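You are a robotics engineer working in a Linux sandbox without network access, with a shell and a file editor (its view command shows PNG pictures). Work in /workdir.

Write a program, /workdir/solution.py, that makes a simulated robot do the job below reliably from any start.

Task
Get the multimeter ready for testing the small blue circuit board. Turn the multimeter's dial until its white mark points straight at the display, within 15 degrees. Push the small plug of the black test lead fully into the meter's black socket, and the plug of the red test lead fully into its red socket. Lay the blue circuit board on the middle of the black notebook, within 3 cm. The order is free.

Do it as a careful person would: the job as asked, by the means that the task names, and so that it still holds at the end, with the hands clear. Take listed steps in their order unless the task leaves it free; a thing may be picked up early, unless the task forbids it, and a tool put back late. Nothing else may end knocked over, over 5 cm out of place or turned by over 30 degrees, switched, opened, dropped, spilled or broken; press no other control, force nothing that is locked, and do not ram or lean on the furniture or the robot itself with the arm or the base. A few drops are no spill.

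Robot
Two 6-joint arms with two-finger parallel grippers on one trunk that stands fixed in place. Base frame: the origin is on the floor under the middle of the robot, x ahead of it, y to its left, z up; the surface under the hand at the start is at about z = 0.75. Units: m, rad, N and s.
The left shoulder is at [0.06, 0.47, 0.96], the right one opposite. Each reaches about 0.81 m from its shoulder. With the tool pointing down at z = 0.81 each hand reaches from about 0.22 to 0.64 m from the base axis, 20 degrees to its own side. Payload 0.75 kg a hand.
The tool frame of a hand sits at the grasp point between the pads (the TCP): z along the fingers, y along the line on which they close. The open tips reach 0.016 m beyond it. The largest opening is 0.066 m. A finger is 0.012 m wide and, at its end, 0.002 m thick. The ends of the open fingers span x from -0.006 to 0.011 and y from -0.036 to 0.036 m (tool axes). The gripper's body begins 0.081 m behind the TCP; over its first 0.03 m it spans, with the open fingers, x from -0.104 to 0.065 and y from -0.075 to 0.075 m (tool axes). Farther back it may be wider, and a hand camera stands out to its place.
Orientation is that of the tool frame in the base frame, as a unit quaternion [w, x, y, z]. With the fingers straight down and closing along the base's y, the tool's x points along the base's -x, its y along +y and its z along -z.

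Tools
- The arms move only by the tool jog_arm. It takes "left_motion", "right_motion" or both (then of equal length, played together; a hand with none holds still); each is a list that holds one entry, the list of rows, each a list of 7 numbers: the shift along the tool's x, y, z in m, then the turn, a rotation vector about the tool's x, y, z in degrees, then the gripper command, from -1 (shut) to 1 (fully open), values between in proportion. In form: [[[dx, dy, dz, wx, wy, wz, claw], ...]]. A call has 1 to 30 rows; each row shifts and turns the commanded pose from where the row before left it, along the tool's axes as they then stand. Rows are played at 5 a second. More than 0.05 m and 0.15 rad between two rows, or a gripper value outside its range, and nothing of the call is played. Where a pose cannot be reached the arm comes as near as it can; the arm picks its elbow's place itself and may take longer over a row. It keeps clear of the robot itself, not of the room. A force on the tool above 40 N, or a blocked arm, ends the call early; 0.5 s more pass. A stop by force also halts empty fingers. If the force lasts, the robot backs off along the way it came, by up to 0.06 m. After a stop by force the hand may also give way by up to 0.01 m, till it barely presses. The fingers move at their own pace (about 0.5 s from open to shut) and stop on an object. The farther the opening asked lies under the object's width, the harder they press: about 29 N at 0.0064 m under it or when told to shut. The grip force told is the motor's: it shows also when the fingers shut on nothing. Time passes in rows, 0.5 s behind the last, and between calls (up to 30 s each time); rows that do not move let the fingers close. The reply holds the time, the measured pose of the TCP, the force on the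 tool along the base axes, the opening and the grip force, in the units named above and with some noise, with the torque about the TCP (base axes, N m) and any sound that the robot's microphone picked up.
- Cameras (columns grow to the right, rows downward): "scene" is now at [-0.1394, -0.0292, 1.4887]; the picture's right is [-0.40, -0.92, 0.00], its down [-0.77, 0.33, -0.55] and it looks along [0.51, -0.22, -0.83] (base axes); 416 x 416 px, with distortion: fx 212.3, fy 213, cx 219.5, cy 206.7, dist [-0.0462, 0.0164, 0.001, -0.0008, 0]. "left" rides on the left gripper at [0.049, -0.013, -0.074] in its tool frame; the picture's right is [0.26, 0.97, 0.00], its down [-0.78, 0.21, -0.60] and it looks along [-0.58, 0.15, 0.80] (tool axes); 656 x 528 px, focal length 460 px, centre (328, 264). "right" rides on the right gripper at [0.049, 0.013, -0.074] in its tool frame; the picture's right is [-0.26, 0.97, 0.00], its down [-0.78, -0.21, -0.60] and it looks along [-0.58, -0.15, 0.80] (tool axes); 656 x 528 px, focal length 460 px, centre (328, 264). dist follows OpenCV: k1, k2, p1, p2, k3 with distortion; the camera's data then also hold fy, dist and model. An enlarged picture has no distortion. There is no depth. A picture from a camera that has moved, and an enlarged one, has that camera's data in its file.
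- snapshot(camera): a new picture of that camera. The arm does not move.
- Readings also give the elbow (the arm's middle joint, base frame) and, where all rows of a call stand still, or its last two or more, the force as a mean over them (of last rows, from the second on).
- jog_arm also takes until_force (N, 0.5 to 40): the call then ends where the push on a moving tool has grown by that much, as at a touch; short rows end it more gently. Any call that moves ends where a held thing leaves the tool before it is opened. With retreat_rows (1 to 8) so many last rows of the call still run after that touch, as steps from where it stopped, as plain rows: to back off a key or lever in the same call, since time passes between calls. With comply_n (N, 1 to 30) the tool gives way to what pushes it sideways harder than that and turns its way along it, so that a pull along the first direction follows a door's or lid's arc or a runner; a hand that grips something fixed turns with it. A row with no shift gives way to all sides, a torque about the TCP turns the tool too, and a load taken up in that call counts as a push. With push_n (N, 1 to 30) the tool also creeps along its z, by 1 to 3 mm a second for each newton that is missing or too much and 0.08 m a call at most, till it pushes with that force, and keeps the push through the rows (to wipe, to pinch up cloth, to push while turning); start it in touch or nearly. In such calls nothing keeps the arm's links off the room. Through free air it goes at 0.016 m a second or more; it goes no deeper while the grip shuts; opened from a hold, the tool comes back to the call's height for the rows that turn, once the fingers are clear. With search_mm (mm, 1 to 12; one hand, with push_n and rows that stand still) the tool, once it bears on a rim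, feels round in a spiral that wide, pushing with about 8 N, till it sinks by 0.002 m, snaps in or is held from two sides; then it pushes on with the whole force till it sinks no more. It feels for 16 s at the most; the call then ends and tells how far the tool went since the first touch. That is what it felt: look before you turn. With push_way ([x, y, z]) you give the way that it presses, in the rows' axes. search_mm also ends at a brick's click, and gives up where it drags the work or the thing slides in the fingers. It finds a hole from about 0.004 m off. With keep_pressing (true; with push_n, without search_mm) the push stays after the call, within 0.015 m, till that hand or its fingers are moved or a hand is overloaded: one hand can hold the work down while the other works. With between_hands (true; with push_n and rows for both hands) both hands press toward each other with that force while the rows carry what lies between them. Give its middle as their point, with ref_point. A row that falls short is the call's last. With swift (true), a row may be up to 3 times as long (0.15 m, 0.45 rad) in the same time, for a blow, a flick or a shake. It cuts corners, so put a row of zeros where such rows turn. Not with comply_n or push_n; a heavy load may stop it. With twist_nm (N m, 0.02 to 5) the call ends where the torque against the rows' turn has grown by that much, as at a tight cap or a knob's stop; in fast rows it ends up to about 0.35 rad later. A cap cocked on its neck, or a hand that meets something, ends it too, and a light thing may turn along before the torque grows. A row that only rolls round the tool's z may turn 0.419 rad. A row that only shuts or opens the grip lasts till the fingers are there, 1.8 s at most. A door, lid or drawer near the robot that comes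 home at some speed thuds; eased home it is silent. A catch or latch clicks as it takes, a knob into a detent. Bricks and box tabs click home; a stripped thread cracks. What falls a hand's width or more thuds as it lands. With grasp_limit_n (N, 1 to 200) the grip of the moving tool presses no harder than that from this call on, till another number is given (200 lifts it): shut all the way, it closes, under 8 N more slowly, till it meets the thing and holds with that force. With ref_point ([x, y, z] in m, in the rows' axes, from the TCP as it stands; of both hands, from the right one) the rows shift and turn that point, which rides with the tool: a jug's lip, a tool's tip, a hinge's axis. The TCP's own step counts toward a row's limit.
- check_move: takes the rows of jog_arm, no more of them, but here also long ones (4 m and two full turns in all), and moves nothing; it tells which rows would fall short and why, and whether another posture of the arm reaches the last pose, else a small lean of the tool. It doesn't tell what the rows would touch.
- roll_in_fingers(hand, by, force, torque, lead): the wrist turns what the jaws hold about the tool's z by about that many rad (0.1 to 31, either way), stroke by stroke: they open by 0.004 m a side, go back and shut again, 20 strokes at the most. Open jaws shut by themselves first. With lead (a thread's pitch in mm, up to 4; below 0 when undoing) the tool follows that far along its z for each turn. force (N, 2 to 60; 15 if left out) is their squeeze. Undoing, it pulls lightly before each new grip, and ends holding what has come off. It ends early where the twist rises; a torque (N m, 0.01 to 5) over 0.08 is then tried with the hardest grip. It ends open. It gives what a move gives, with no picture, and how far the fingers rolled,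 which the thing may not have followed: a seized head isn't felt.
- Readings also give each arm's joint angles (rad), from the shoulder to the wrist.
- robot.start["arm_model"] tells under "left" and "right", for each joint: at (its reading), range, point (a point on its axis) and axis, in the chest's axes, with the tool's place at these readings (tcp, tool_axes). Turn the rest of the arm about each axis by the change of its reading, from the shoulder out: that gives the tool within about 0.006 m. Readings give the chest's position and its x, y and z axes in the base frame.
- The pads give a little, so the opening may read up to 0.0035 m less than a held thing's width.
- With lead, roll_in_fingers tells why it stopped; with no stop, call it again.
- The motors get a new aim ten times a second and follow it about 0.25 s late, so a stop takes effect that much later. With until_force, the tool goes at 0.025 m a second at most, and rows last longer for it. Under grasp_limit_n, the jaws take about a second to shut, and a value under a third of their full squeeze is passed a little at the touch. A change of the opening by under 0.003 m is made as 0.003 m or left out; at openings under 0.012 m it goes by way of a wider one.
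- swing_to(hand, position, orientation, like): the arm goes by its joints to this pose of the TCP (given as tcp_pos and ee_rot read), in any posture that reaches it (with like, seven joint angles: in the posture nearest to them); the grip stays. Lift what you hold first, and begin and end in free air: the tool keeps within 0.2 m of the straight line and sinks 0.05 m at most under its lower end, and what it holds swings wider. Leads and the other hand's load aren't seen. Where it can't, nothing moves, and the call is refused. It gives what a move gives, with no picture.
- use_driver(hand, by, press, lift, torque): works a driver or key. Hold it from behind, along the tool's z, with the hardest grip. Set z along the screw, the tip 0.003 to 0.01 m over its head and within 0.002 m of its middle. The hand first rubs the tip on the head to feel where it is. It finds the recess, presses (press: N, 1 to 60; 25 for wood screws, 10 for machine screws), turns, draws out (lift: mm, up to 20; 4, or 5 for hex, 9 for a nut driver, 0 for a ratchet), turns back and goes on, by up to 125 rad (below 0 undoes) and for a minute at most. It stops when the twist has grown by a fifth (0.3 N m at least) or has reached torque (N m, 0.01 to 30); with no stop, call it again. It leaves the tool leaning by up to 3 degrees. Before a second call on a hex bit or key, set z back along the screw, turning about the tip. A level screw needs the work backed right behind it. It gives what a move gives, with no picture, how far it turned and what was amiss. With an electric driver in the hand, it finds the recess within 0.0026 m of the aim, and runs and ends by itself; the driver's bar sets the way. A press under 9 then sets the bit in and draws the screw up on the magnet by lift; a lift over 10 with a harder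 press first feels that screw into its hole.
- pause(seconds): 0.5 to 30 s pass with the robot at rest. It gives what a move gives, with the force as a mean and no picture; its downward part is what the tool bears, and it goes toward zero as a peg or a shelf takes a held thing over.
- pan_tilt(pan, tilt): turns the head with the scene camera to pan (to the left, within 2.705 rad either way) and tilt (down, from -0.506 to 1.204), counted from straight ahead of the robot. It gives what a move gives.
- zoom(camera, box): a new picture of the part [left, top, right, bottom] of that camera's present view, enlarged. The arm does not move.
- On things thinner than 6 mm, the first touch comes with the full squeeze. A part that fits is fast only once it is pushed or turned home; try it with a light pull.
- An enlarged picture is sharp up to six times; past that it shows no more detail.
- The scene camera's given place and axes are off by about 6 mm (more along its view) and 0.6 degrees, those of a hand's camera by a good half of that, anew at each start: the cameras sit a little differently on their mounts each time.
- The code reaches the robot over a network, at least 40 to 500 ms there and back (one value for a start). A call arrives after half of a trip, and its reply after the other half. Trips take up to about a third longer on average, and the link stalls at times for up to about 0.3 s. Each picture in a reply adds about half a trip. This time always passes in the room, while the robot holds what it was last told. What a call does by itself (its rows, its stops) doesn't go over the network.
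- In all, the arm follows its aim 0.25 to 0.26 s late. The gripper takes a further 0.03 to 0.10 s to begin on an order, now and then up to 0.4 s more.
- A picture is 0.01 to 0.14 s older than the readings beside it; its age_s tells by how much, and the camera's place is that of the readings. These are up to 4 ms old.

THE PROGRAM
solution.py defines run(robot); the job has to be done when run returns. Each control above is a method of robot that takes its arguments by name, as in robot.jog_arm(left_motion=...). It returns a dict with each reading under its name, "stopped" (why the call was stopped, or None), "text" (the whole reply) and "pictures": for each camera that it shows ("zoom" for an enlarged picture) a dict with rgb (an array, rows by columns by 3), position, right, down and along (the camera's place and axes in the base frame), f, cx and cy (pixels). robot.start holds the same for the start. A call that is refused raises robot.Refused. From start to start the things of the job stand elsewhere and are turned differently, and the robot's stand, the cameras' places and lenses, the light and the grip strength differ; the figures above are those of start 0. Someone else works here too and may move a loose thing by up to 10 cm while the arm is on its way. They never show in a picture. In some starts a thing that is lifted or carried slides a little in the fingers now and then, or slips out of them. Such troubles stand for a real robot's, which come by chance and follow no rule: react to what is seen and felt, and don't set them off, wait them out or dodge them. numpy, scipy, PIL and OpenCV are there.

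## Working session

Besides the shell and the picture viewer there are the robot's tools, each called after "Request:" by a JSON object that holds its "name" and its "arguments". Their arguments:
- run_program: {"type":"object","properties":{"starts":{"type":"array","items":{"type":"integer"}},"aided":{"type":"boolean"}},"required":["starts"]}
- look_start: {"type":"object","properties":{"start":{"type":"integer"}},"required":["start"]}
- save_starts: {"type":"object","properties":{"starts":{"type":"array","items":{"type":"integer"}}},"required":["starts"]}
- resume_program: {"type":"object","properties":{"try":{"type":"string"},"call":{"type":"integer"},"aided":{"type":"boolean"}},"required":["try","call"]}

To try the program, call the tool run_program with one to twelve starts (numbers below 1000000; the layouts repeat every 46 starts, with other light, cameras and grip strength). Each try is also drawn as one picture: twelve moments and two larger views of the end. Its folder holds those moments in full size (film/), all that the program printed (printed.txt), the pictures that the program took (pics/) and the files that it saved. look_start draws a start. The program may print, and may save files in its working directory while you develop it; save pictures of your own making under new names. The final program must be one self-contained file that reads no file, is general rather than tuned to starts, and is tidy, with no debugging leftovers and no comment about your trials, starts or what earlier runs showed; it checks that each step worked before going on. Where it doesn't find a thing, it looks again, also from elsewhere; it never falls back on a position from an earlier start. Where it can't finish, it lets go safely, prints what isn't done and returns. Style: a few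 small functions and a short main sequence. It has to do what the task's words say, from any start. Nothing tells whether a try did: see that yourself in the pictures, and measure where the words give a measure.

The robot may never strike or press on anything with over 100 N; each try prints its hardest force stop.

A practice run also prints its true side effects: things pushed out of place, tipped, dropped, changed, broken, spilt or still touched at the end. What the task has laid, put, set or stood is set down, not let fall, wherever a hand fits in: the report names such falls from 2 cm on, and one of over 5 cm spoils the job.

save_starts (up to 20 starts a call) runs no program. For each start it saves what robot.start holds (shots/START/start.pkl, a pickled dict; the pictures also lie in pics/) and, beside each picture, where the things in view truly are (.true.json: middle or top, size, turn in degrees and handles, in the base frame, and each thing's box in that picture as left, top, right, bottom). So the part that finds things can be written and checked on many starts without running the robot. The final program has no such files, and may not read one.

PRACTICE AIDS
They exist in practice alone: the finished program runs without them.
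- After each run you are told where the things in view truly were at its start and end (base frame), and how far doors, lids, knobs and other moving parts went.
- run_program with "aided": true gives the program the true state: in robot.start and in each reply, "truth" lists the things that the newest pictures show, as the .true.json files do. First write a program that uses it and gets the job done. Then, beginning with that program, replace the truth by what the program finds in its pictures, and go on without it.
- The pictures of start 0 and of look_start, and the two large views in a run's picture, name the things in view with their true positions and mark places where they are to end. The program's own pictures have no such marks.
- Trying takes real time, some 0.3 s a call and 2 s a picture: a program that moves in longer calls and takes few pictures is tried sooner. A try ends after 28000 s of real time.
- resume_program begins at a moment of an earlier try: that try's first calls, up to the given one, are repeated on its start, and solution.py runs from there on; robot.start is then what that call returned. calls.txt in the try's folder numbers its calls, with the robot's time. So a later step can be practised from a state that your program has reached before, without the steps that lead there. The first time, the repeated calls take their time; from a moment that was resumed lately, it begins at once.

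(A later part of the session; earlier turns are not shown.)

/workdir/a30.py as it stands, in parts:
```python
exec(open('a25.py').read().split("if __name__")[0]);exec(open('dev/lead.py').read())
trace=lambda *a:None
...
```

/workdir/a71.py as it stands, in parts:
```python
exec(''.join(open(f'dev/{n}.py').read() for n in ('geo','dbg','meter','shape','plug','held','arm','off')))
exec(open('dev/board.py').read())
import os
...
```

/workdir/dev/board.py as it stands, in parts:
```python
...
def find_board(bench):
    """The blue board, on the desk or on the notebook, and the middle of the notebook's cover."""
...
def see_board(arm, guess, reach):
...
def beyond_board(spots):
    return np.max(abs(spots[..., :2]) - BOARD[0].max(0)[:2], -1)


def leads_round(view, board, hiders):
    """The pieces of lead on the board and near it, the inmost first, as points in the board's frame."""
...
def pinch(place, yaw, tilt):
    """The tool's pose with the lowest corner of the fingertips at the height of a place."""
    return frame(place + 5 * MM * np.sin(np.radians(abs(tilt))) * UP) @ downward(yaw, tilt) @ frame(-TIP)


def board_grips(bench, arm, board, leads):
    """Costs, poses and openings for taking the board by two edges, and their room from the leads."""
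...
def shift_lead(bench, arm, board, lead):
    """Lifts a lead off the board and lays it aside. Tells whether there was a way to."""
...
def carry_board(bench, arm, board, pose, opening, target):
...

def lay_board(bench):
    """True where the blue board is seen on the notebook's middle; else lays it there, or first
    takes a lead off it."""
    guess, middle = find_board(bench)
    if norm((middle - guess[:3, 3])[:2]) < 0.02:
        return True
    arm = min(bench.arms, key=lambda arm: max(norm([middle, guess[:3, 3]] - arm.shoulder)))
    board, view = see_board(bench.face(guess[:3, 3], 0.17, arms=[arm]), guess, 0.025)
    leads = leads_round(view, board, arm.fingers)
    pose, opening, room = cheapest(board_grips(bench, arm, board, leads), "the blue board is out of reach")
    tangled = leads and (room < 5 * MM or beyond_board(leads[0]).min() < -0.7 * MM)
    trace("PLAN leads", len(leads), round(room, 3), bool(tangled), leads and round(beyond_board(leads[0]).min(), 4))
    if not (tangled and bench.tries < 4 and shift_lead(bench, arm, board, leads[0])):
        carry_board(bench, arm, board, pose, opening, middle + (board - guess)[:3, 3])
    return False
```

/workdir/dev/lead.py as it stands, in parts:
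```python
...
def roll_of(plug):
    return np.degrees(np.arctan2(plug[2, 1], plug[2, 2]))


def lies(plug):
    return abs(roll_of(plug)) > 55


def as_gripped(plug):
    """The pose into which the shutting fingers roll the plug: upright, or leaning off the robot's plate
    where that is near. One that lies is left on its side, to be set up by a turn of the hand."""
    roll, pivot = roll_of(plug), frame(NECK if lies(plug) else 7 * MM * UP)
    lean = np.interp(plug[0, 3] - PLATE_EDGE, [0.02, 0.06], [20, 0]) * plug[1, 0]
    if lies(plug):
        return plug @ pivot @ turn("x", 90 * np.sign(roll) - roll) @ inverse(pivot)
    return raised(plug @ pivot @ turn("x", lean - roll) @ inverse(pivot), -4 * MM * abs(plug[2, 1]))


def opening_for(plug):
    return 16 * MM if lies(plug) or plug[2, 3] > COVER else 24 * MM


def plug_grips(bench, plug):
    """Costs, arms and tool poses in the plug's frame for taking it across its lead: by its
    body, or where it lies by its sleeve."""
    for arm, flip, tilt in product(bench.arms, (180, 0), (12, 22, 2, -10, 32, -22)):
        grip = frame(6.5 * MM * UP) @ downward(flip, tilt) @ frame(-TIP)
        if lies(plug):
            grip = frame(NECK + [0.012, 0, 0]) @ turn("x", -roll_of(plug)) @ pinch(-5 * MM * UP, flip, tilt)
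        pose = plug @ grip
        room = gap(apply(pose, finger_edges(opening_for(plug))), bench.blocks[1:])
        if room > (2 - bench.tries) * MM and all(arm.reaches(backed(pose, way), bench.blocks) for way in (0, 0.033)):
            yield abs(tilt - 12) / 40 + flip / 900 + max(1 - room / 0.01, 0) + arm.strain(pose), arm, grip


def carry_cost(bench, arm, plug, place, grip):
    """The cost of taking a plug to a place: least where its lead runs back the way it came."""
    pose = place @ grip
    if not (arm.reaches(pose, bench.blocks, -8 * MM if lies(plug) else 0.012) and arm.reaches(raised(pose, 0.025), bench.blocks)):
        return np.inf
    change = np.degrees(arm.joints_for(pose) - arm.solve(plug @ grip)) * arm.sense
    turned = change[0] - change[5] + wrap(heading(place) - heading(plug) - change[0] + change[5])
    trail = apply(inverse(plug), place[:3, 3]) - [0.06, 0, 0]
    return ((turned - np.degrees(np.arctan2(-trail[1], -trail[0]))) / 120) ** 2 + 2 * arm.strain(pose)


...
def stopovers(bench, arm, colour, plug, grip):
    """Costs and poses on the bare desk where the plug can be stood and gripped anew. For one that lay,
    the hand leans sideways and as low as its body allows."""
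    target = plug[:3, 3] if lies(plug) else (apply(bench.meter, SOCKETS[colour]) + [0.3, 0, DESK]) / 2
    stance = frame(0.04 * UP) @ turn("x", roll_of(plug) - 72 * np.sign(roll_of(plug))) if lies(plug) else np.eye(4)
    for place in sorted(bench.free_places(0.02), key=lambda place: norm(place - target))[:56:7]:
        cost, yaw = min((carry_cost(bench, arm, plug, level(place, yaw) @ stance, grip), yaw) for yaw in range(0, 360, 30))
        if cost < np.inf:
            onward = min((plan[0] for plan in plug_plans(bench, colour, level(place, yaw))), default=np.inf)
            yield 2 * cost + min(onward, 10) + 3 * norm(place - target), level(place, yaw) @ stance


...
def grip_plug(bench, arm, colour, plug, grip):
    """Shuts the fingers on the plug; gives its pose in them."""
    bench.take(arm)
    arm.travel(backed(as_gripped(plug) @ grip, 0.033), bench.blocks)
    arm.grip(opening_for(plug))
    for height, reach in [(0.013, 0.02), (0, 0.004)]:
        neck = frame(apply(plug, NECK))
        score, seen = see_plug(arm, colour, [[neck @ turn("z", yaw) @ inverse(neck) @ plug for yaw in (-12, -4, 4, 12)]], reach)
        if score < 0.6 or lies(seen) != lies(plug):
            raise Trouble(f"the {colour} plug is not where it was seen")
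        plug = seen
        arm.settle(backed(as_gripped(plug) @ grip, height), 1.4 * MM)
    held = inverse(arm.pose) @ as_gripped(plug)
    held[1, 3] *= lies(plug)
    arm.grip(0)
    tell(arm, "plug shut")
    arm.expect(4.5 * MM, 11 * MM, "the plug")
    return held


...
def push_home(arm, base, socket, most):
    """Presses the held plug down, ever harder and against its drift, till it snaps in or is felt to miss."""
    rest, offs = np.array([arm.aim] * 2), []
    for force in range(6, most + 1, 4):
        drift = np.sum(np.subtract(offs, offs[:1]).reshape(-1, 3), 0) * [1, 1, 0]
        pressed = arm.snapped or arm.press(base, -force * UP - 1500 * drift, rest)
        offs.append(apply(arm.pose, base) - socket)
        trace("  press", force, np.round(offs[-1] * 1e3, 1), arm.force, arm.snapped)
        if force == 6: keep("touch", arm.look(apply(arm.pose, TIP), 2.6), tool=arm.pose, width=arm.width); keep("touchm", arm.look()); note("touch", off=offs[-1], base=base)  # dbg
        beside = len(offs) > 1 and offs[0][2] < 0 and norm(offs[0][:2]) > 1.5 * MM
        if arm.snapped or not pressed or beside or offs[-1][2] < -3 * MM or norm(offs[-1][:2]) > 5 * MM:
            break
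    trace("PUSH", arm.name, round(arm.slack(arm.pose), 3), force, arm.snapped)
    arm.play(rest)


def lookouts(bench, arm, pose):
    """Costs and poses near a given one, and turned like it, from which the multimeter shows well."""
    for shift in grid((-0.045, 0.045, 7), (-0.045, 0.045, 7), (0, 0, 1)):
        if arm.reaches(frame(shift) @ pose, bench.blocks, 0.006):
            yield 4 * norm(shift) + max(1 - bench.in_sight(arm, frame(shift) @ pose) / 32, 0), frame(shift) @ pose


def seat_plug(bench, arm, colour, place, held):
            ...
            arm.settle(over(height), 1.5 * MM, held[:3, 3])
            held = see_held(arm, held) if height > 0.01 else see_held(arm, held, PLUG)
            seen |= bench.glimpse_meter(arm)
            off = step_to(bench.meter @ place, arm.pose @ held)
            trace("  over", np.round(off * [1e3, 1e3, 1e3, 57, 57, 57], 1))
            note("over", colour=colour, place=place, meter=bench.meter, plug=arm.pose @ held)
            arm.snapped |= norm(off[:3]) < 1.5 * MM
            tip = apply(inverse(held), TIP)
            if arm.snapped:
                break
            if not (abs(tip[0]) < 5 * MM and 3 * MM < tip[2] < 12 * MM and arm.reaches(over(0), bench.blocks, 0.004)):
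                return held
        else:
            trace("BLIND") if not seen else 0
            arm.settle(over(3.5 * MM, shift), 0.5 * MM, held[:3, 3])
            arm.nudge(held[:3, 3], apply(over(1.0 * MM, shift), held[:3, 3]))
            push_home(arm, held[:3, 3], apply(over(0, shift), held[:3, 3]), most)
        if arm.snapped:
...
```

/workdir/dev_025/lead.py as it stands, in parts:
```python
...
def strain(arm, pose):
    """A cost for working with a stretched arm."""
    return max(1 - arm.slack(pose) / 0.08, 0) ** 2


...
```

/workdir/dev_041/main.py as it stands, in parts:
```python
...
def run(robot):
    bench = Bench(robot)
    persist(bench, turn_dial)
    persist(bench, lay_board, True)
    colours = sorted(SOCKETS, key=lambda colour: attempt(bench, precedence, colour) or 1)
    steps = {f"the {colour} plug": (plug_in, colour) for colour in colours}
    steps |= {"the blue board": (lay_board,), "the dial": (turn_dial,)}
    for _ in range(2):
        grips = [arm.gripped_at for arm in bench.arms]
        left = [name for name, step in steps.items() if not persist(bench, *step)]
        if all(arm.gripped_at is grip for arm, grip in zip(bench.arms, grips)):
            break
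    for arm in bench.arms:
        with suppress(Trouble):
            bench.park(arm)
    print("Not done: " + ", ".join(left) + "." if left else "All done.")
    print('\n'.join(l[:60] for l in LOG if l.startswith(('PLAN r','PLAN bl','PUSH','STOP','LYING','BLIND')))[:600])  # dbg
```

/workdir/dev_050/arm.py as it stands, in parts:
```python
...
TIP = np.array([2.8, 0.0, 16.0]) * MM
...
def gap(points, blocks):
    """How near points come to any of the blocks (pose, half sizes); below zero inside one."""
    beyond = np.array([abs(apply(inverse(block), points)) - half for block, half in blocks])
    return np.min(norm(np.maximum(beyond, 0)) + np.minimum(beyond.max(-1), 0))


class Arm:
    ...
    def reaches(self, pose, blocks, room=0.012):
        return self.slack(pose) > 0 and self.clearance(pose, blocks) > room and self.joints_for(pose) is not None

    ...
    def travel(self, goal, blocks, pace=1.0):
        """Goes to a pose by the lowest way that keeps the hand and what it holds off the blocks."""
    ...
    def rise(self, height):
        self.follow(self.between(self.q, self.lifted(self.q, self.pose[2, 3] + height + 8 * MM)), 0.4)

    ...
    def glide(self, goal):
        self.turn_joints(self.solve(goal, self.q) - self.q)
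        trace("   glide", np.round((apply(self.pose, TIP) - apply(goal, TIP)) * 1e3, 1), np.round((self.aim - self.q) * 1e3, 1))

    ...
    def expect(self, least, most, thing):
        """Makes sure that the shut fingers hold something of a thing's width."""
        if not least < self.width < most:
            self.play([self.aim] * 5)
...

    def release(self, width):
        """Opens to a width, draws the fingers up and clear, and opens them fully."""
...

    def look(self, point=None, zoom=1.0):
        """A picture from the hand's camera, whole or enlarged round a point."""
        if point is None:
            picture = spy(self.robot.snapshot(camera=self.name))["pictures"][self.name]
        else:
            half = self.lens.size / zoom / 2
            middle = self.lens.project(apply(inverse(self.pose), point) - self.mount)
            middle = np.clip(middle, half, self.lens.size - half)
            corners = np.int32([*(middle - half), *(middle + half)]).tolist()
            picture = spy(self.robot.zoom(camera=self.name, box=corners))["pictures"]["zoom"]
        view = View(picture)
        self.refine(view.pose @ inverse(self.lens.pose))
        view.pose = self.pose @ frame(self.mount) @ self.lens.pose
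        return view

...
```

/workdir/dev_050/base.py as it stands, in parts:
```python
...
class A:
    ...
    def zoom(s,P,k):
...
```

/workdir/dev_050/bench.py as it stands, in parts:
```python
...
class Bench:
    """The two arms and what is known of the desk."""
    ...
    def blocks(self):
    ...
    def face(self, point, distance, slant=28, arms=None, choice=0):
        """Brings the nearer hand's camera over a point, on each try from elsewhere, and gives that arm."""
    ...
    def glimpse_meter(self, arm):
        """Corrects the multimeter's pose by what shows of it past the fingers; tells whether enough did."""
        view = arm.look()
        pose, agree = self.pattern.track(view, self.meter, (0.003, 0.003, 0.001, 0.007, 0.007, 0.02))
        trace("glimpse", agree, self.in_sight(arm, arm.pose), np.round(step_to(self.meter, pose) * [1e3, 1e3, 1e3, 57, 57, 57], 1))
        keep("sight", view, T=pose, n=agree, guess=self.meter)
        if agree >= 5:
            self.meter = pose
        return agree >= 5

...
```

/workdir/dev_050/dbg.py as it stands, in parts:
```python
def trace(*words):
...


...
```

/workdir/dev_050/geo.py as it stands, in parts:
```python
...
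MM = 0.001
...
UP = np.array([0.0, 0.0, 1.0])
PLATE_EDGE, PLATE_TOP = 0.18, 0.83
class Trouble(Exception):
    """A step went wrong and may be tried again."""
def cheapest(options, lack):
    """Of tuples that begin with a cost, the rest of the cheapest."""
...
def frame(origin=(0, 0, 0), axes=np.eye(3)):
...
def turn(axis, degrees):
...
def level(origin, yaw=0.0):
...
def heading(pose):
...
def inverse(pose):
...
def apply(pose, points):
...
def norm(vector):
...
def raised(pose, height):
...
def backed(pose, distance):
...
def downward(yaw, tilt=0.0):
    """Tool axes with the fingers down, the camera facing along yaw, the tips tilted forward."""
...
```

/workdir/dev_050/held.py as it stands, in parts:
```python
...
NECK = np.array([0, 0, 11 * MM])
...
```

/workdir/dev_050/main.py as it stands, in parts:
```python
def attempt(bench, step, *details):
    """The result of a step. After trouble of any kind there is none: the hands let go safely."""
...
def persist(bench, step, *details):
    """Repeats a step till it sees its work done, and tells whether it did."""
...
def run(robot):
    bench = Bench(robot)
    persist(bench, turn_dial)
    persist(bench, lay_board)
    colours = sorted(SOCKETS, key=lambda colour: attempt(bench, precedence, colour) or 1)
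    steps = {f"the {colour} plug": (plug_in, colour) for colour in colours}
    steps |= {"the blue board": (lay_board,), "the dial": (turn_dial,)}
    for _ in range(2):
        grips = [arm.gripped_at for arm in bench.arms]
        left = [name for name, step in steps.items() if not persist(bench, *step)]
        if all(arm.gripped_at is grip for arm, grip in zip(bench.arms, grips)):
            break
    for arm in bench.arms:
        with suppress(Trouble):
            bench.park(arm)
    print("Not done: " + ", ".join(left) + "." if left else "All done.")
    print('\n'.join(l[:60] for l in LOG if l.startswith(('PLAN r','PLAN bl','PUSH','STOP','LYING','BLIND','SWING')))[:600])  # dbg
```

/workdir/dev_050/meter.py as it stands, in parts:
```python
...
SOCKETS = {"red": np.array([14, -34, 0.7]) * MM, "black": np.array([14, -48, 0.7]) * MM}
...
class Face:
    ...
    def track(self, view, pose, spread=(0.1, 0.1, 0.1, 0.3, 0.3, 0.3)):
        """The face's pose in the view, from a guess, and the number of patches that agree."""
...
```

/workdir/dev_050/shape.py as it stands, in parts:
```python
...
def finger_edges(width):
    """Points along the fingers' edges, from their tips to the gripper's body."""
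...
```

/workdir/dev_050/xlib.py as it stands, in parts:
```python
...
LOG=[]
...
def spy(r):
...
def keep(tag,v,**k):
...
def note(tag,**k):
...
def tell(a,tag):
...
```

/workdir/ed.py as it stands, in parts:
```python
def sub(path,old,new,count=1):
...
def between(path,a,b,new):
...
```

Request:
{"name": "run_program", "arguments": {"starts": [6], "aided": true}}

```text
start 6: the program ran to its end; ended at 93 s after 40 calls; force stops 0; side effects: none; picture: runs/053_start6/film.png
truly, at the start (base frame, m): range dial middle [0.306, 0.128, 0.78], turned to 45.0 degrees (shut 0.0, open 270.0); multimeter middle [0.308, 0.132, 0.763], turned -29.0 degrees; salvaged circuit board middle [0.364, -0.047, 0.754], turned 32.0 degrees; notebook middle [0.52, 0.014, 0.756], turned -92.0 degrees; test probe middle [0.352, 0.29, 0.755], turned -90.0 degrees; test lead middle [0.344, 0.351, 0.754]; small battery middle [0.461, 0.296, 0.759], turned -87.0 degrees; small battery middle [0.479, 0.238, 0.759], turned -78.0 degrees; small battery middle [0.495, 0.295, 0.759], turned -91.0 degrees; battery tray middle [0.51, 0.27, 0.758], turned -88.0 degrees; small battery middle [0.524, 0.239, 0.759], turned -98.0 degrees; case screw middle [0.502, 0.158, 0.756], turned 50.0 degrees; small battery middle [0.529, 0.295, 0.759], turned -95.0 degrees; test probe middle [0.291, -0.16, 0.756], turned -90.0 degrees; case screw middle [0.516, 0.147, 0.756], turned -50.0 degrees; case screw middle [0.529, 0.156, 0.756], turned 5.0 degrees
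truly, at the end (base frame, m): range dial middle [0.306, 0.128, 0.78], turned to 45.0 degrees (shut 0.0, open 270.0); test lead plug middle [0.222, -0.068, 0.757], turned 130.0 degrees; multimeter middle [0.308, 0.132, 0.763], turned -29.0 degrees; salvaged circuit board middle [0.364, -0.047, 0.754], turned 32.0 degrees; notebook middle [0.52, 0.014, 0.756], turned -92.0 degrees; spare circuit board middle [0.374, -0.135, 0.754], turned -90.0 degrees; test probe middle [0.291, -0.16, 0.756], turned -90.0 degrees; glass fuse middle [0.492, -0.202, 0.757], turned -98.0 degrees; case screw middle [0.516, 0.147, 0.756], turned -50.0 degrees; case screw middle [0.502, 0.158, 0.756], turned 50.0 degrees; test lead middle [0.175, -0.07, 0.68]; ruler middle [0.426, -0.26, 0.751], turned -90.0 degrees; blown fuse middle [0.532, -0.204, 0.757], turned -88.0 degrees; screw tray middle [0.525, 0.15, 0.756], turned -94.0 degrees; case screw middle [0.543, 0.144, 0.756], turned -10.0 degrees; case screw middle [0.529, 0.156, 0.756], turned 5.0 degrees
truly, parts that move: range dial turns from 0 (shut) to 270 (open) degrees: 45 at the start, 45 to 45 on the way, 45 at the end
72 [362.8 -35.2 819.9] yaw 180.0 z [ 0.     0.951 -0.309]
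1 61.7 60.0 19.1 8.1 72
2 54.7 55.0 13.3 4.6 72
3 50.0 50.0 8.4 7.2 72
4 48.1 45.0 5.8 7.4 72
5 48.8 40.0 4.8 17.3 73
62 [362.8 -34.1 822.5] yaw 180.0 z [ 0.     0.883 -0.469]
1 58.8 60.0 37.9 6.5 62
2 55.1 55.0 34.3 5.6 62
3 50.1 50.0 28.7 6.2 62
4 45.8 45.0 25.0 6.9 62
5 38.9 40.0 18.0 5.7 62
6 34.8 35.0 13.7 7.7 62
7 31.2 30.0 10.3 3.6 62
8 29.0 25.0 7.5 9.6 62
9 30.7 20.0 7.2 20.9 63
-72 None
-62 None
```

```bash
cd /workdir && cp -r dev dev_053 && grep -h "lead shut" runs/05*/log.txt | cut -c1-170 | head; cat ed.py; python3 - <<'E'
from ed import *
# sounds in every reply
sub('dev/arm.py','''        for sound in re.findall(r"\\b(snap|pop)\\b", reply.get("text", "")):
            self.snapped = sound == "snap"
        self.reply = reply
        trace("HEARD", [l for l in reply.get("text", "").split("\\n") if "heard" in l]) if "heard" in reply.get("text", "") else 0
        self.force = np.array(reply[self.name + "_ft_force"])  # dbg
''','''        self.reply = self.hear(reply)
        self.force = np.array(reply[self.name + "_ft_force"])  # dbg

    def hear(self, reply):
        """Notes whether a plug was last heard to snap in or to pop out, and passes the reply on."""
        for sound in re.findall(r"\\b(snap|pop)\\b", reply.get("text", "")):
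            self.snapped = sound == "snap"
        trace("HEARD", [l for l in reply.get("text", "").split("\\n") if "heard" in l]) if "heard" in reply.get("text", "") else 0
        return reply
''')
sub('dev/arm.py','picture = spy(self.robot.snapshot(camera=self.name))["pictures"]','picture = self.hear(spy(self.robot.snapshot(camera=self.name)))["pictures"]')
sub('dev/arm.py','picture = spy(self.robot.zoom(camera=self.name, box=corners))["pictures"]','picture = self.hear(spy(self.robot.zoom(camera=self.name, box=corners)))["pictures"]')
E
grep -n "def track" -A42 dev/meter.py; grep -n "^[A-Z_]* = " dev/meter.py
```

```text
lead shut None [ 318.6 -107.4  764.6] yaw 112.5 z [ 0.066 -0.16  -0.985] [-1.3 -0.4  5.7] [-0.05, -0.1, 0.05] 0.0012 33.2 []
lead shut None [312.3 -95.2 765.5] yaw -71.2 z [-0.049  0.17  -0.984] [-5.2 -6.6  3.8] [0.05, 0.01, -0.03] 0.0011 26.9 []
lead shut None [327.7 -36.  763.5] yaw 111.8 z [ 0.062 -0.157 -0.986] [-2.5  6.7  4.6] [0.25, 0.21, 0.05] 0.0011 33.1 []
lead shut None [ 331.9 -144.5  765. ] yaw 122.4 z [ 0.094 -0.152 -0.984] [3.3 6.  8.4] [-0.33, 0.15, -0.05] 0.0009 32.5 []
lead shut None [214.5 -30.  765.1] yaw -22.4 z [-0.16   0.07  -0.985] [ -5.  -12.2   5.1] [-0.16, 0.22, -0.05] 0.0007 33.0 []
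lead shut None [309.9 -99.7 766. ] yaw 116.2 z [ 0.076 -0.155 -0.985] [-1.8 -5.   4.6] [-0.32, 0.09, -0.01] 0.0011 27.1 []
lead shut None [213.2 -30.7 765.2] yaw -22.1 z [-0.158  0.065 -0.985] [-0.7 -3.6  4.2] [-0.23, 0.2, 0.06] 0.0012 30.8 []
lead shut None [ 353.5 -168.8  764.8] yaw -68.3 z [-0.067  0.159 -0.985] [-9.2 -8.7  3.3] [0.15, -0.19, -0.13] 0.001 33.0 []
def sub(path,old,new,count=1):
    s=open(path).read()
    assert old in s,(path,old)
    open(path,'w').write(s.replace(old,new,count))
def between(path,a,b,new):
    s=open(path).read();i=s.index(a);j=s.index(b,i) if b else len(s)
    open(path,'w').write(s[:i]+new+s[j:])
96:    def track(self, view, pose, spread=(0.1, 0.1, 0.1, 0.3, 0.3, 0.3)):
97-        """The face's pose in the view, from a guess, and the number of patches that agree."""
98-        guess, agree = pose, 0
99-        for reach in np.array([6, 3, 1.5, 1]) * MM:
100-            points, pixels = self.matches(view, pose, reach)
101-            if len(points) < 5:
102-                return guess, 0
103-            scale = norm(pose[:3, 3] - view.pose[:3, 3]) / view.f
104-
105-            def misses(step):
106-                moved = nudged(pose, step)
107-                prior = step_to(guess, moved) / spread
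108-                return np.r_[(view.project(apply(moved, points)) - pixels).ravel() * scale / (reach / 6), prior]
109-
110-            fit = least_squares(misses, np.zeros(6), loss="cauchy", x_scale=[1, 1, 1, 20, 20, 20])
111-            pose = nudged(pose, fit.x)
112-            agree = np.sum(norm(view.project(apply(pose, points)) - pixels) * scale < 0.35 * MM)
113-        return pose, agree
114-
115-
116-def spot_meter(view, guess, reach, yaws, heights=(0,)):
117-    """Score and pose of the best likeness of the meter's face within reach of a guess."""
118-    def features(image):
119-        return np.tanh(4 * detail(cv2.GaussianBlur(image, (0, 0), 0.8), MM, 3 * MM))
120-
121-    template, found = features(meter_sketch((0.05, 0.08), MM))[15:-15, 18:-18], []
122-    template -= template.mean()
123-    energy = np.sum(template ** 2)
124-    for plane in (raised(guess, height) for height in heights):
125-        image, seen = view.plan(plane, (reach + 0.075,) * 2, MM)
126-        image = features(image) * seen
127-        for yaw in yaws:
128-            matrix = cv2.getRotationMatrix2D((np.array(image.shape) - 1) / 2, -float(yaw), 1)
129-            turned = cv2.warpAffine(image, matrix, image.shape)
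130-            spread = cv2.boxFilter(turned ** 2, -1, template.shape[::-1], normalize=False)[65:-65, 32:-32]
131-            scores = cv2.matchTemplate(turned, template, cv2.TM_CCORR) / np.sqrt((spread + 0.1 * energy) * energy)
132-            _, score, _, pixel = cv2.minMaxLoc(scores)
133-            found.append((score, plane @ turn("z", yaw) @ frame(plan_point(scores, pixel, MM))))
134-    return max(found, key=lambda entry: entry[0])
135-
136-
137-def mark_direction(view, meter):
138-    """The yaw of the dial's white mark in the meter's frame, or None where it does not show."""
2:FACE_Z = DESK + 26 * MM
3:FACE_HALF = (34 * MM, 68 * MM)
4:FACE_PITCH = 0.25 * MM
5:BAR_TOP = 11 * MM
6:SOCKETS = {"red": np.array([14, -34, 0.7]) * MM, "black": np.array([14, -48, 0.7]) * MM}
8:WORDS = [("Corvitap", -221, -59, 586, 622), ("MX", 151, 221, 587, 621), ("CONT", -40, 41, 232, 254),
```

```bash
cd /workdir && grep -h " shut None" runs/0[345]*/log.txt | sed -E 's/.*\] (-?[0-9.e-]+) [0-9.]+ \[.*/\1/' | sort -g | uniq -c | head -12
python3 - <<'E'
from ed import *
between('dev/lead.py','def as_gripped','def opening_for','''def as_gripped(plug):
    """The pose into which the shutting fingers roll the plug: upright, or leaning off the robot's plate
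    where that is near. One that lies is taken by its lead and stays as it is."""
    lean = np.interp(plug[0, 3] - PLATE_EDGE, [0.02, 0.06], [20, 0]) * plug[1, 0]
    rolled = plug @ frame(7 * MM * UP) @ turn("x", lean - roll_of(plug)) @ frame(-7 * MM * UP)
    return plug if lies(plug) else raised(rolled, -4 * MM * abs(plug[2, 1]))


''')
between('dev/lead.py','def plug_grips','def carry_cost','''def holds(plug):
    """Costs and tool poses in the plug's frame for taking it across its lead: by its body, or where
    it lies by the lead itself, with the hand leaning far over so that it can turn the plug upright."""
    if lies(plug):
        root = apply(plug, NECK + [0.026, 0, 0])
        for flip, lean in product((180, 0), (36, 24, 0)):
            pose = level([*root[:2], plug[2, 3] - 2 * MM], heading(plug)) @ turn("x", lean * np.sign(roll_of(plug)))
            yield 1 - lean / 36, inverse(plug) @ pose @ pinch(-3 * MM * UP, flip, 0)
    else:
        for flip, tilt in product((180, 0), (12, 22, 2, -10, 32, -22)):
            yield abs(tilt - 12) / 40 + flip / 900, frame(6.5 * MM * UP) @ downward(flip, tilt) @ frame(-TIP)


def plug_grips(bench, plug):
    """Costs, arms and those holds on a plug for which there is room."""
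    for arm, (cost, grip) in product(bench.arms, holds(plug)):
        pose = plug @ grip
        room = gap(apply(pose, finger_edges(opening_for(plug))), bench.blocks[1:])
        if room > (2 - bench.tries) * MM and all(arm.reaches(backed(pose, way), bench.blocks) for way in (0, 0.033)):
            yield cost + max(1 - room / 0.01, 0) + arm.strain(pose), arm, grip


''')
sub('dev/lead.py','''    if not (arm.reaches(pose, bench.blocks, -8 * MM if lies(plug) else 0.012) and''','''    if not (arm.reaches(pose, bench.blocks, 3 * MM if lies(plug) else 0.012) and''')
sub('dev/lead.py','''    """Costs and poses on the bare desk where the plug can be stood and gripped anew. For one that lay,
    the hand leans sideways and as low as its body allows."""''','''    """Costs and poses on the bare desk where the plug can be stood and gripped anew: as upright as
    the hand's body allows."""''')
sub('dev/lead.py','''    stance = frame(0.04 * UP) @ turn("x", roll_of(plug) - 72 * np.sign(roll_of(plug))) if lies(plug) else np.eye(4)
''','''    lean = np.degrees(np.arctan2(-grip[1, 2], -grip[2, 2]))
    stance = turn("x", lean - np.clip(lean, -46, 46))
''')
sub('dev/lead.py','''    arm.grip(0)
    tell(arm, "plug shut")
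    arm.expect(4.5 * MM, 11 * MM, "the plug")
    return held''','''    arm.grip(0)
    tell(arm, "plug shut")
    arm.expect(0 if lies(plug) else 4.5 * MM, 11 * MM, "the plug")
    return held''')
sub('dev/lead.py','''    held = inverse(arm.pose) @ as_gripped(plug)
    held[1, 3] *= lies(plug)
''','''    held = inverse(grip if lies(plug) else inverse(as_gripped(plug)) @ arm.pose)
    held[1, 3] *= lies(plug)
''')
# light pull
sub('dev/lead.py','''        if force == 6: keep("touch", arm.look(apply(arm.pose, TIP), 2.6), tool=arm.pose, width=arm.width); keep("touchm", arm.look()); note("touch", off=offs[-1], base=base)  # dbg
''','')
sub('dev/lead.py','''def lookouts(''','''def lifts_meter(bench, arm):
    """Tries the held plug with a light pull: where the multimeter comes along, it is home."""
    home = arm.pose
    arm.glide(raised(home, 0.011))
    if bench.glimpse_meter(arm) or bench.pattern.track(arm.look(), arm.pose @ inverse(home) @ bench.meter, STEADY)[1] < 5:
        return False
    trace("LIFTS")
    arm.glide(home)
    return True


def lookouts(''')
sub('dev/lead.py','''        if arm.snapped:
            bench.seated[colour] = place''','''        if arm.snapped or lifts_meter(bench, arm):
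            bench.seated[colour] = place''')
sub('dev/bench.py','self.pattern.track(view, self.meter, (0.003, 0.003, 0.001, 0.007, 0.007, 0.02))','self.pattern.track(view, self.meter, STEADY)')
sub('dev/meter.py','BAR_TOP = 11 * MM\n','BAR_TOP = 11 * MM\nSTEADY = (0.003, 0.003, 0.001, 0.007, 0.007, 0.02)\n')
# board
between('dev/board.py','def lay_board',None,'''def lay_board(bench, may_wait=False):
    """True where the blue board is seen on the notebook's middle; else lays it there, or first
    takes a lead off it. A board that may wait is left alone while a lead is in the way."""
    guess, middle = find_board(bench)
    if norm((middle - guess[:3, 3])[:2]) < 0.02:
        return True
    arm = min(bench.arms, key=lambda arm: max(norm([middle, guess[:3, 3]] - arm.shoulder)))
    board, view = see_board(bench.face(guess[:3, 3], 0.17, arms=[arm]), guess, 0.025)
    leads = leads_round(view, board, arm.fingers)
    pose, opening, room = cheapest(board_grips(bench, arm, board, leads), "the blue board is out of reach")
    tangled = leads and (room < 5 * MM or beyond_board(leads[0]).min() < -4 * MM)
    trace("PLAN leads", len(leads), round(room, 3), bool(tangled), leads and round(beyond_board(leads[0]).min(), 4))
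    if tangled and may_wait:
        return True
    if not (tangled and bench.tries < 4 and shift_lead(bench, arm, board, leads[0])):
        carry_board(bench, arm, board, pose, opening, middle + (board - guess)[:3, 3])
    return False
''')
sub('dev/main.py','    persist(bench, lay_board)\n','    persist(bench, lay_board, True)\n')
open('dev/e24.py','w').write('''

class Enough(BaseException): pass

def seat_plug(bench, arm, colour, place, held):
    if colour in TOPPLED:
        trace("PLAN r-UP", colour)
        arm.travel(raised(arm.gripped_at, 0.01), bench.blocks); arm.glide(arm.gripped_at); arm.release(0.016)
        raise Enough
    TOPPLED.add(colour)
    rng = np.random.default_rng(int(abs(bench.meter[0, 3]) * 1e5) + len(TOPPLED))
    plug = arm.gripped_at @ held
    for k in range(60):
        pose = frame([*rng.uniform(-0.01, 0.01, 2) * (1 + k / 10), 0.016]) @ plug @ turn("x", rng.choice([-48, 48])) @ inverse(held)
        if arm.reaches(pose, bench.blocks, 0.002):
            break
    arm.travel(pose, bench.blocks, 0.7)
    arm.grip(0.02)
    arm.rise(0.02)
    raise Trouble("toppled")

TOPPLED = set()
def run(robot):
    bench = Bench(robot)
    for colour in SOCKETS:
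        try:
            for bench.tries in [0, 0, 1, 2, 3]:
                attempt(bench, plug_in, colour)
        except Enough:
            pass
    print('\\n'.join(l[:70] for l in LOG if l.startswith(('PLAN r','PLAN bl','STOP ','TROUBLE')))[:900])
''')
E
./mk.sh xlib.py main.py e24.py
```

```text
     32 0.0
      1 0.0007
      1 0.0009
      1 0.001
      6 0.0011
      2 0.0012
      1 0.0015
      1 0.0019
      1 0.002
      1 0.0039
      1 0.0054
      1 0.0055
```

Request:
{"name": "run_program", "arguments": {"starts": [5,12], "aided": true}}

```text
start 5: the program ran to its end; ended at 366 s after 149 calls; force stops 0; side effects: none; picture: runs/054_start5/film.png
truly, at the start (base frame, m): range dial middle [0.415, -0.021, 0.78], turned to 45.0 degrees (shut 0.0, open 270.0); test lead plug middle [0.361, -0.161, 0.757], turned 60.0 degrees; multimeter middle [0.416, -0.017, 0.763], turned -20.0 degrees; test lead plug middle [0.284, 0.18, 0.757], turned 28.0 degrees; salvaged circuit board middle [0.433, -0.126, 0.754], turned 111.0 degrees; notebook middle [0.627, -0.116, 0.756], turned -112.0 degrees; test probe middle [0.342, -0.26, 0.755], turned -90.0 degrees; spare circuit board middle [0.42, -0.24, 0.754], turned -90.0 degrees; test lead middle [0.255, -0.049, 0.743]; glass fuse middle [0.542, -0.303, 0.757], turned -98.0 degrees; ruler middle [0.476, -0.36, 0.751], turned -90.0 degrees; blown fuse middle [0.582, -0.304, 0.757], turned -88.0 degrees; test probe middle [0.398, 0.19, 0.755], turned -90.0 degrees; test lead middle [0.304, 0.242, 0.75]; glass fuse middle [0.622, -0.305, 0.757], turned -78.0 degrees; parts tray middle [0.585, -0.37, 0.758], turned -92.0 degrees
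truly, at the end (base frame, m): range dial middle [0.415, -0.021, 0.78], turned to 45.0 degrees (shut 0.0, open 270.0); test lead plug middle [0.351, -0.164, 0.758], turned 68.0 degrees; multimeter middle [0.416, -0.017, 0.763], turned -20.0 degrees; test lead plug middle [0.312, 0.048, 0.757], turned -21.0 degrees; salvaged circuit board middle [0.433, -0.126, 0.754], turned 111.0 degrees; notebook middle [0.627, -0.116, 0.756], turned -112.0 degrees; test probe middle [0.342, -0.26, 0.755], turned -90.0 degrees; test lead middle [0.252, -0.054, 0.741]; ruler middle [0.476, -0.36, 0.751], turned -90.0 degrees; test lead middle [0.313, 0.156, 0.753]; case screw middle [0.566, 0.047, 0.756], turned -50.0 degrees; case screw middle [0.552, 0.057, 0.756], turned 50.0 degrees; test probe middle [0.398, 0.19, 0.755], turned -90.0 degrees; steel parts dish middle [0.35, -0.48, 0.771], turned -90.0 degrees; parts tray middle [0.585, -0.37, 0.758], turned -92.0 degrees; screw tray middle [0.575, 0.05, 0.756], turned -94.0 degrees
truly, parts that move: range dial turns from 0 (shut) to 270 (open) degrees: 45 at the start, 45 to 45 on the way, 45 at the end
Trouble: a place is out of the right arm's reach.
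Trouble: toppled.
PLAN red 0.0 left flip 0 tilt 12 swing None
PLAN red 0.74 right flip 0 tilt 12 swing 30
TROUBLE a place is out of the right arm's reach 
PLAN red 0.78 right flip 0 tilt 12 swing 30
PLAN r-UP red
PLAN black 0.21 right flip 180 tilt 12 swing 0
TROUBLE toppled 
PLAN black 0.21 right flip 180 tilt 12 swing 0
PLAN r-UP black

start 12: the program ran to its end; ended at 286 s after 135 calls; force stops 0; side effects: none; picture: runs/054_start12/film.png
truly, at the start (base frame, m): range dial middle [0.442, -0.011, 0.78], turned to 45.0 degrees (shut 0.0, open 270.0); test lead plug middle [0.391, -0.122, 0.757], turned 53.0 degrees; multimeter middle [0.442, -0.007, 0.763], turned -1.0 degrees; test lead plug middle [0.297, 0.095, 0.757], turned 104.0 degrees; salvaged circuit board middle [0.435, -0.119, 0.754], turned 0.0 degrees; notebook middle [0.64, -0.118, 0.756], turned 94.0 degrees; test probe middle [0.342, -0.26, 0.755], turned -90.0 degrees; spare circuit board middle [0.42, -0.24, 0.754], turned -90.0 degrees; test lead middle [0.323, -0.005, 0.753]; test lead middle [0.351, 0.17, 0.752]; ruler middle [0.476, -0.36, 0.751], turned -90.0 degrees; glass fuse middle [0.542, -0.303, 0.757], turned -98.0 degrees; test probe middle [0.402, 0.19, 0.755], turned -90.0 degrees; blown fuse middle [0.582, -0.304, 0.757], turned -88.0 degrees; steel parts dish middle [0.35, -0.48, 0.771], turned -90.0 degrees; power resistor middle [0.536, -0.408, 0.758], turned -84.0 degrees
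truly, at the end (base frame, m): range dial middle [0.442, -0.011, 0.78], turned to 45.0 degrees (shut 0.0, open 270.0); test lead plug middle [0.406, -0.122, 0.757], turned 62.0 degrees; multimeter middle [0.442, -0.007, 0.763], turned -1.0 degrees; salvaged circuit board middle [0.435, -0.12, 0.754], turned 1.0 degrees; notebook middle [0.64, -0.118, 0.756], turned 94.0 degrees; spare circuit board middle [0.42, -0.24, 0.754], turned -90.0 degrees; test probe middle [0.342, -0.26, 0.755], turned -90.0 degrees; test lead middle [0.327, -0.008, 0.753]; case screw middle [0.566, 0.047, 0.756], turned -50.0 degrees; case screw middle [0.552, 0.057, 0.756], turned 50.0 degrees; ruler middle [0.476, -0.36, 0.751], turned -90.0 degrees; screw tray middle [0.575, 0.05, 0.756], turned -94.0 degrees; case screw middle [0.593, 0.044, 0.756], turned -10.0 degrees; case screw middle [0.579, 0.056, 0.756], turned 5.0 degrees; test lead middle [0.338, 0.202, 0.752]; small battery middle [0.529, 0.138, 0.759], turned -78.0 degrees
truly, parts that move: range dial turns from 0 (shut) to 270 (open) degrees: 45 at the start, 45 to 45 on the way, 45 at the end
Trouble: toppled.
Trouble: toppled.
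PLAN red 1.14 left flip 180 tilt 32 swing 45
TROUBLE toppled 
PLAN red 1.62 right flip 180 tilt 12 swing 90
PLAN r-UP red
PLAN black 0.44 right flip 180 tilt 12 swing -30
TROUBLE toppled 
PLAN black 0.49 right flip 180 tilt 22 swing -30
PLAN r-UP black
```

```bash
cd /workdir && python3 tr.py 054_5 | awk '$NF>10' | head; python3 tr.py 054_12 | awk '$NF>10' | head; python3 - <<'E'
from ed import *
between('dev/e24.py','    for k in range(60):','    arm.travel(pose','''    for k in range(200):
        pose = frame([*rng.uniform(-0.01, 0.01, 2) * (1 + k / 30), 0.06]) @ plug @ turn("z", rng.uniform(-1, 1) * k / 3) @ turn("x", rng.choice([-75, 75])) @ inverse(held)
        if arm.reaches(pose, bench.blocks, 0.002):
            break
''')
E
./mk.sh xlib.py main.py e24.py
```

```text
32 plug [0.351, -0.162, 0.758] 73.0 36
12 plug [0.294, 0.084, 0.757] 70.0 27
```

Request:
{"name": "run_program", "arguments": {"starts": [15,13,19], "aided": true}}

```text
start 15: the program ran to its end; ended at 285 s after 134 calls; force stops 0; side effects: none; picture: runs/055_start15/film.png
truly, at the start (base frame, m): range dial middle [0.39, 0.098, 0.78], turned to 45.0 degrees (shut 0.0, open 270.0); test lead plug middle [0.39, -0.032, 0.757], turned -31.0 degrees; multimeter middle [0.391, 0.094, 0.763], turned -172.0 degrees; salvaged circuit board middle [0.401, -0.128, 0.754], turned 135.0 degrees; notebook middle [0.619, -0.065, 0.756], turned 1.0 degrees; test lead middle [0.345, 0.168, 0.755]; test probe middle [0.402, 0.24, 0.755], turned -90.0 degrees; test probe middle [0.342, -0.21, 0.755], turned -89.0 degrees; test lead middle [0.249, 0.016, 0.723]; small battery middle [0.529, 0.188, 0.759], turned -78.0 degrees; spare circuit board middle [0.42,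 -0.19, 0.754], turned -90.0 degrees; small battery middle [0.511, 0.246, 0.759], turned -87.0 degrees; case screw middle [0.552, 0.107, 0.756], turned 50.0 degrees; case screw middle [0.566, 0.097, 0.756], turned -50.0 degrees; small battery middle [0.545, 0.245, 0.759], turned -91.0 degrees; small battery middle [0.574, 0.189, 0.759], turned -98.0 degrees
truly, at the end (base frame, m): range dial middle [0.39, 0.098, 0.78], turned to 45.0 degrees (shut 0.0, open 270.0); test lead plug middle [0.39, -0.034, 0.757], turned -33.0 degrees; multimeter middle [0.391, 0.094, 0.763], turned -172.0 degrees; salvaged circuit board middle [0.401, -0.128, 0.754], turned 135.0 degrees; notebook middle [0.619, -0.065, 0.756], turned 1.0 degrees; test lead middle [0.248, 0.012, 0.721]; spare circuit board middle [0.42, -0.19, 0.754], turned -90.0 degrees; test probe middle [0.342, -0.21, 0.755], turned -89.0 degrees; test lead middle [0.345, 0.167, 0.755]; case screw middle [0.552, 0.107, 0.756], turned 50.0 degrees; case screw middle [0.566, 0.097, 0.756], turned -50.0 degrees; screw tray middle [0.575, 0.1, 0.756], turned -94.0 degrees; case screw middle [0.579, 0.106, 0.756], turned 5.0 degrees; case screw middle [0.594, 0.094, 0.756], turned -10.0 degrees; small battery middle [0.529, 0.188, 0.759], turned -78.0 degrees; glass fuse middle [0.542, -0.253, 0.757], turned -98.0 degrees
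truly, parts that move: range dial turns from 0 (shut) to 270 (open) degrees: 45 at the start, 45 to 45 on the way, 45 at the end
Trouble: a place is out of the left arm's reach.
Trouble: a place is out of the left arm's reach.
PLAN red 0.61 left flip 0 tilt 2 swing -15
TROUBLE a place is out of the left arm's reach 
PLAN red 0.6 left flip 0 tilt 2 swing -15
PLAN r-UP red
PLAN black 1.23 left flip 180 tilt 22 swing 90
TROUBLE a place is out of the left arm's reach 
PLAN black 1.21 left flip 180 tilt 22 swing 90
PLAN r-UP black

start 13: the program ran to its end; ended at 272 s after 122 calls; force stops 0; side effects: none; picture: runs/055_start13/film.png
truly, at the start (base frame, m): range dial middle [0.417, -0.006, 0.78], turned to 45.0 degrees (shut 0.0, open 270.0); multimeter middle [0.416, -0.002, 0.763], turned 12.0 degrees; test lead plug middle [0.34, 0.117, 0.757], turned -165.0 degrees; salvaged circuit board middle [0.401, -0.131, 0.754], turned 86.0 degrees; notebook middle [0.626, -0.076, 0.756], turned 14.0 degrees; test probe middle [0.34, -0.21, 0.756], turned -90.0 degrees; spare circuit board middle [0.42, -0.19, 0.754], turned -90.0 degrees; test probe middle [0.398, 0.24, 0.755], turned -90.0 degrees; test lead middle [0.417, 0.245, 0.753]; small battery middle [0.529, 0.188, 0.759], turned -78.0 degrees; case screw middle [0.552, 0.108, 0.756], turned 50.0 degrees; ruler middle [0.476, -0.31, 0.751], turned -90.0 degrees; small battery middle [0.511, 0.246, 0.759], turned -87.0 degrees; case screw middle [0.566, 0.097, 0.756], turned -50.0 degrees; glass fuse middle [0.542, -0.252, 0.757], turned -98.0 degrees; test lead middle [0.222, -0.036, 0.68]
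truly, at the end (base frame, m): range dial middle [0.417, -0.006, 0.78], turned to 45.0 degrees (shut 0.0, open 270.0); test lead plug middle [0.229, -0.06, 0.757], turned -160.0 degrees; multimeter middle [0.416, -0.002, 0.763], turned 12.0 degrees; salvaged circuit board middle [0.401, -0.131, 0.754], turned 86.0 degrees; notebook middle [0.626, -0.076, 0.756], turned 14.0 degrees; test lead middle [0.22, -0.038, 0.678]; test probe middle [0.339, -0.209, 0.756], turned -86.0 degrees; spare circuit board middle [0.42, -0.19, 0.754], turned -90.0 degrees; test probe middle [0.398, 0.24, 0.755], turned -90.0 degrees; test lead middle [0.417, 0.246, 0.753]; ruler middle [0.476, -0.31, 0.751], turned -90.0 degrees; small battery middle [0.511, 0.246, 0.759], turned -87.0 degrees; glass fuse middle [0.542, -0.252, 0.757], turned -98.0 degrees; screw tray middle [0.575, 0.1, 0.756], turned -94.0 degrees; steel parts dish middle [0.35, -0.43, 0.771], turned -90.0 degrees; small battery middle [0.529, 0.188, 0.759], turned -78.0 degrees
truly, parts that move: range dial turns from 0 (shut) to 270 (open) degrees: 45 at the start, 45 to 45 on the way, 45 at the end
Trouble: a place is out of the left arm's reach.
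Trouble: a place is out of the right arm's reach.
PLAN red 0.74 left flip 180 tilt 32 swing 15
TROUBLE a place is out of the left arm's reach 
PLAN red 0.73 left flip 180 tilt 32 swing 15
PLAN r-UP red
PLAN black 1.11 right flip 0 tilt -10 swing -60
TROUBLE a place is out of the right arm's reach 
PLAN black 1.12 right flip 0 tilt -10 swing -60
PLAN r-UP black

start 19: the program ran to its end; ended at 407 s after 186 calls; force stops 1, the hardest at 40 N; side effects: none; picture: runs/055_start19/film.png
truly, at the start (base frame, m): range dial middle [0.36, 0.087, 0.78], turned to 45.0 degrees (shut 0.0, open 270.0); multimeter middle [0.359, 0.083, 0.763], turned 161.0 degrees; test lead plug middle [0.383, 0.191, 0.757], turned 154.0 degrees; salvaged circuit board middle [0.358, -0.103, 0.754], turned 160.0 degrees; notebook middle [0.593, -0.118, 0.756], turned -86.0 degrees; spare circuit board middle [0.37, -0.19, 0.754], turned -90.0 degrees; test probe middle [0.291, -0.21, 0.756], turned -90.0 degrees; glass fuse middle [0.492, -0.253, 0.757], turned -98.0 degrees; ruler middle [0.426, -0.31, 0.751], turned -90.0 degrees; test probe middle [0.348, 0.24, 0.755], turned -90.0 degrees; test lead middle [0.369, 0.25, 0.757]; blown fuse middle [0.532, -0.254, 0.757], turned -88.0 degrees; small battery middle [0.479, 0.188, 0.759], turned -78.0 degrees; small battery middle [0.461, 0.246, 0.759], turned -87.0 degrees; glass fuse middle [0.572, -0.255, 0.757], turned -78.0 degrees; parts tray middle [0.535, -0.32, 0.758], turned -92.0 degrees
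truly, at the end (base frame, m): range dial middle [0.367, 0.071, 0.78], turned to 44.7 degrees (shut 0.0, open 270.0); test lead plug middle [0.271, 0.008, 0.755], turned -40.0 degrees; multimeter middle [0.365, 0.068, 0.763], turned 160.0 degrees; salvaged circuit board middle [0.358, -0.103, 0.754], turned 160.0 degrees; notebook middle [0.593, -0.118, 0.756], turned -86.0 degrees; test lead middle [0.174, -0.052, 0.683]; test probe middle [0.348, 0.24, 0.755], turned -90.0 degrees; test lead middle [0.371, 0.249, 0.757]; case screw middle [0.502, 0.107, 0.756], turned 50.0 degrees; small battery middle [0.479, 0.188, 0.759], turned -78.0 degrees; case screw middle [0.516, 0.097, 0.756], turned -50.0 degrees; screw tray middle [0.525, 0.1, 0.756], turned -94.0 degrees; steel parts dish middle [0.3, -0.43, 0.771], turned -90.0 degrees; test probe middle [0.291, -0.21, 0.756], turned -90.0 degrees; case screw middle [0.529, 0.106, 0.756], turned 5.0 degrees; spare circuit board middle [0.37, -0.19, 0.754], turned -90.0 degrees
truly, parts that move: range dial turns from 0 (shut) to 270 (open) degrees: 45 at the start, 41.8 to 48.5 on the way, 44.7 at the end
Trouble: a place is out of the left arm's reach.
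Trouble: toppled.
Trouble: the left arm was stopped: stopped in row 8 (left hand): the force on the tool passed its limit at 40 N (the readings are from after the stop); the commanded pose is now the measured one.
Trouble: the black plug is not where it was seen.
Trouble: the black plug is not where it was seen.
PLAN red 0.52 left flip 0 tilt 12 swing 90
TROUBLE a place is out of the left arm's reach 
PLAN red 0.55 left flip 0 tilt 12 swing 90
PLAN r-UP red
PLAN black 0.0 right flip 0 tilt 12 swing None
PLAN black 1.1 left flip 180 tilt 12 swing 90
TROUBLE toppled 
PLAN black 0.33 left flip 187 tilt -3 swing LYING
STOP left [-1.   1.4  1.8] 0.099 stopped in row 8 (left hand): the for
TROUBLE the left arm was stopped: stopped in row 8 (left hand): the fo
PLAN black 0.33 left flip 173 tilt 1 swing LYING
TROUBLE the black plug is not where it was seen 
PLAN black 0.33 left flip 171 tilt 1 swing LYING
TROUBLE the black plug is not where it was seen
```

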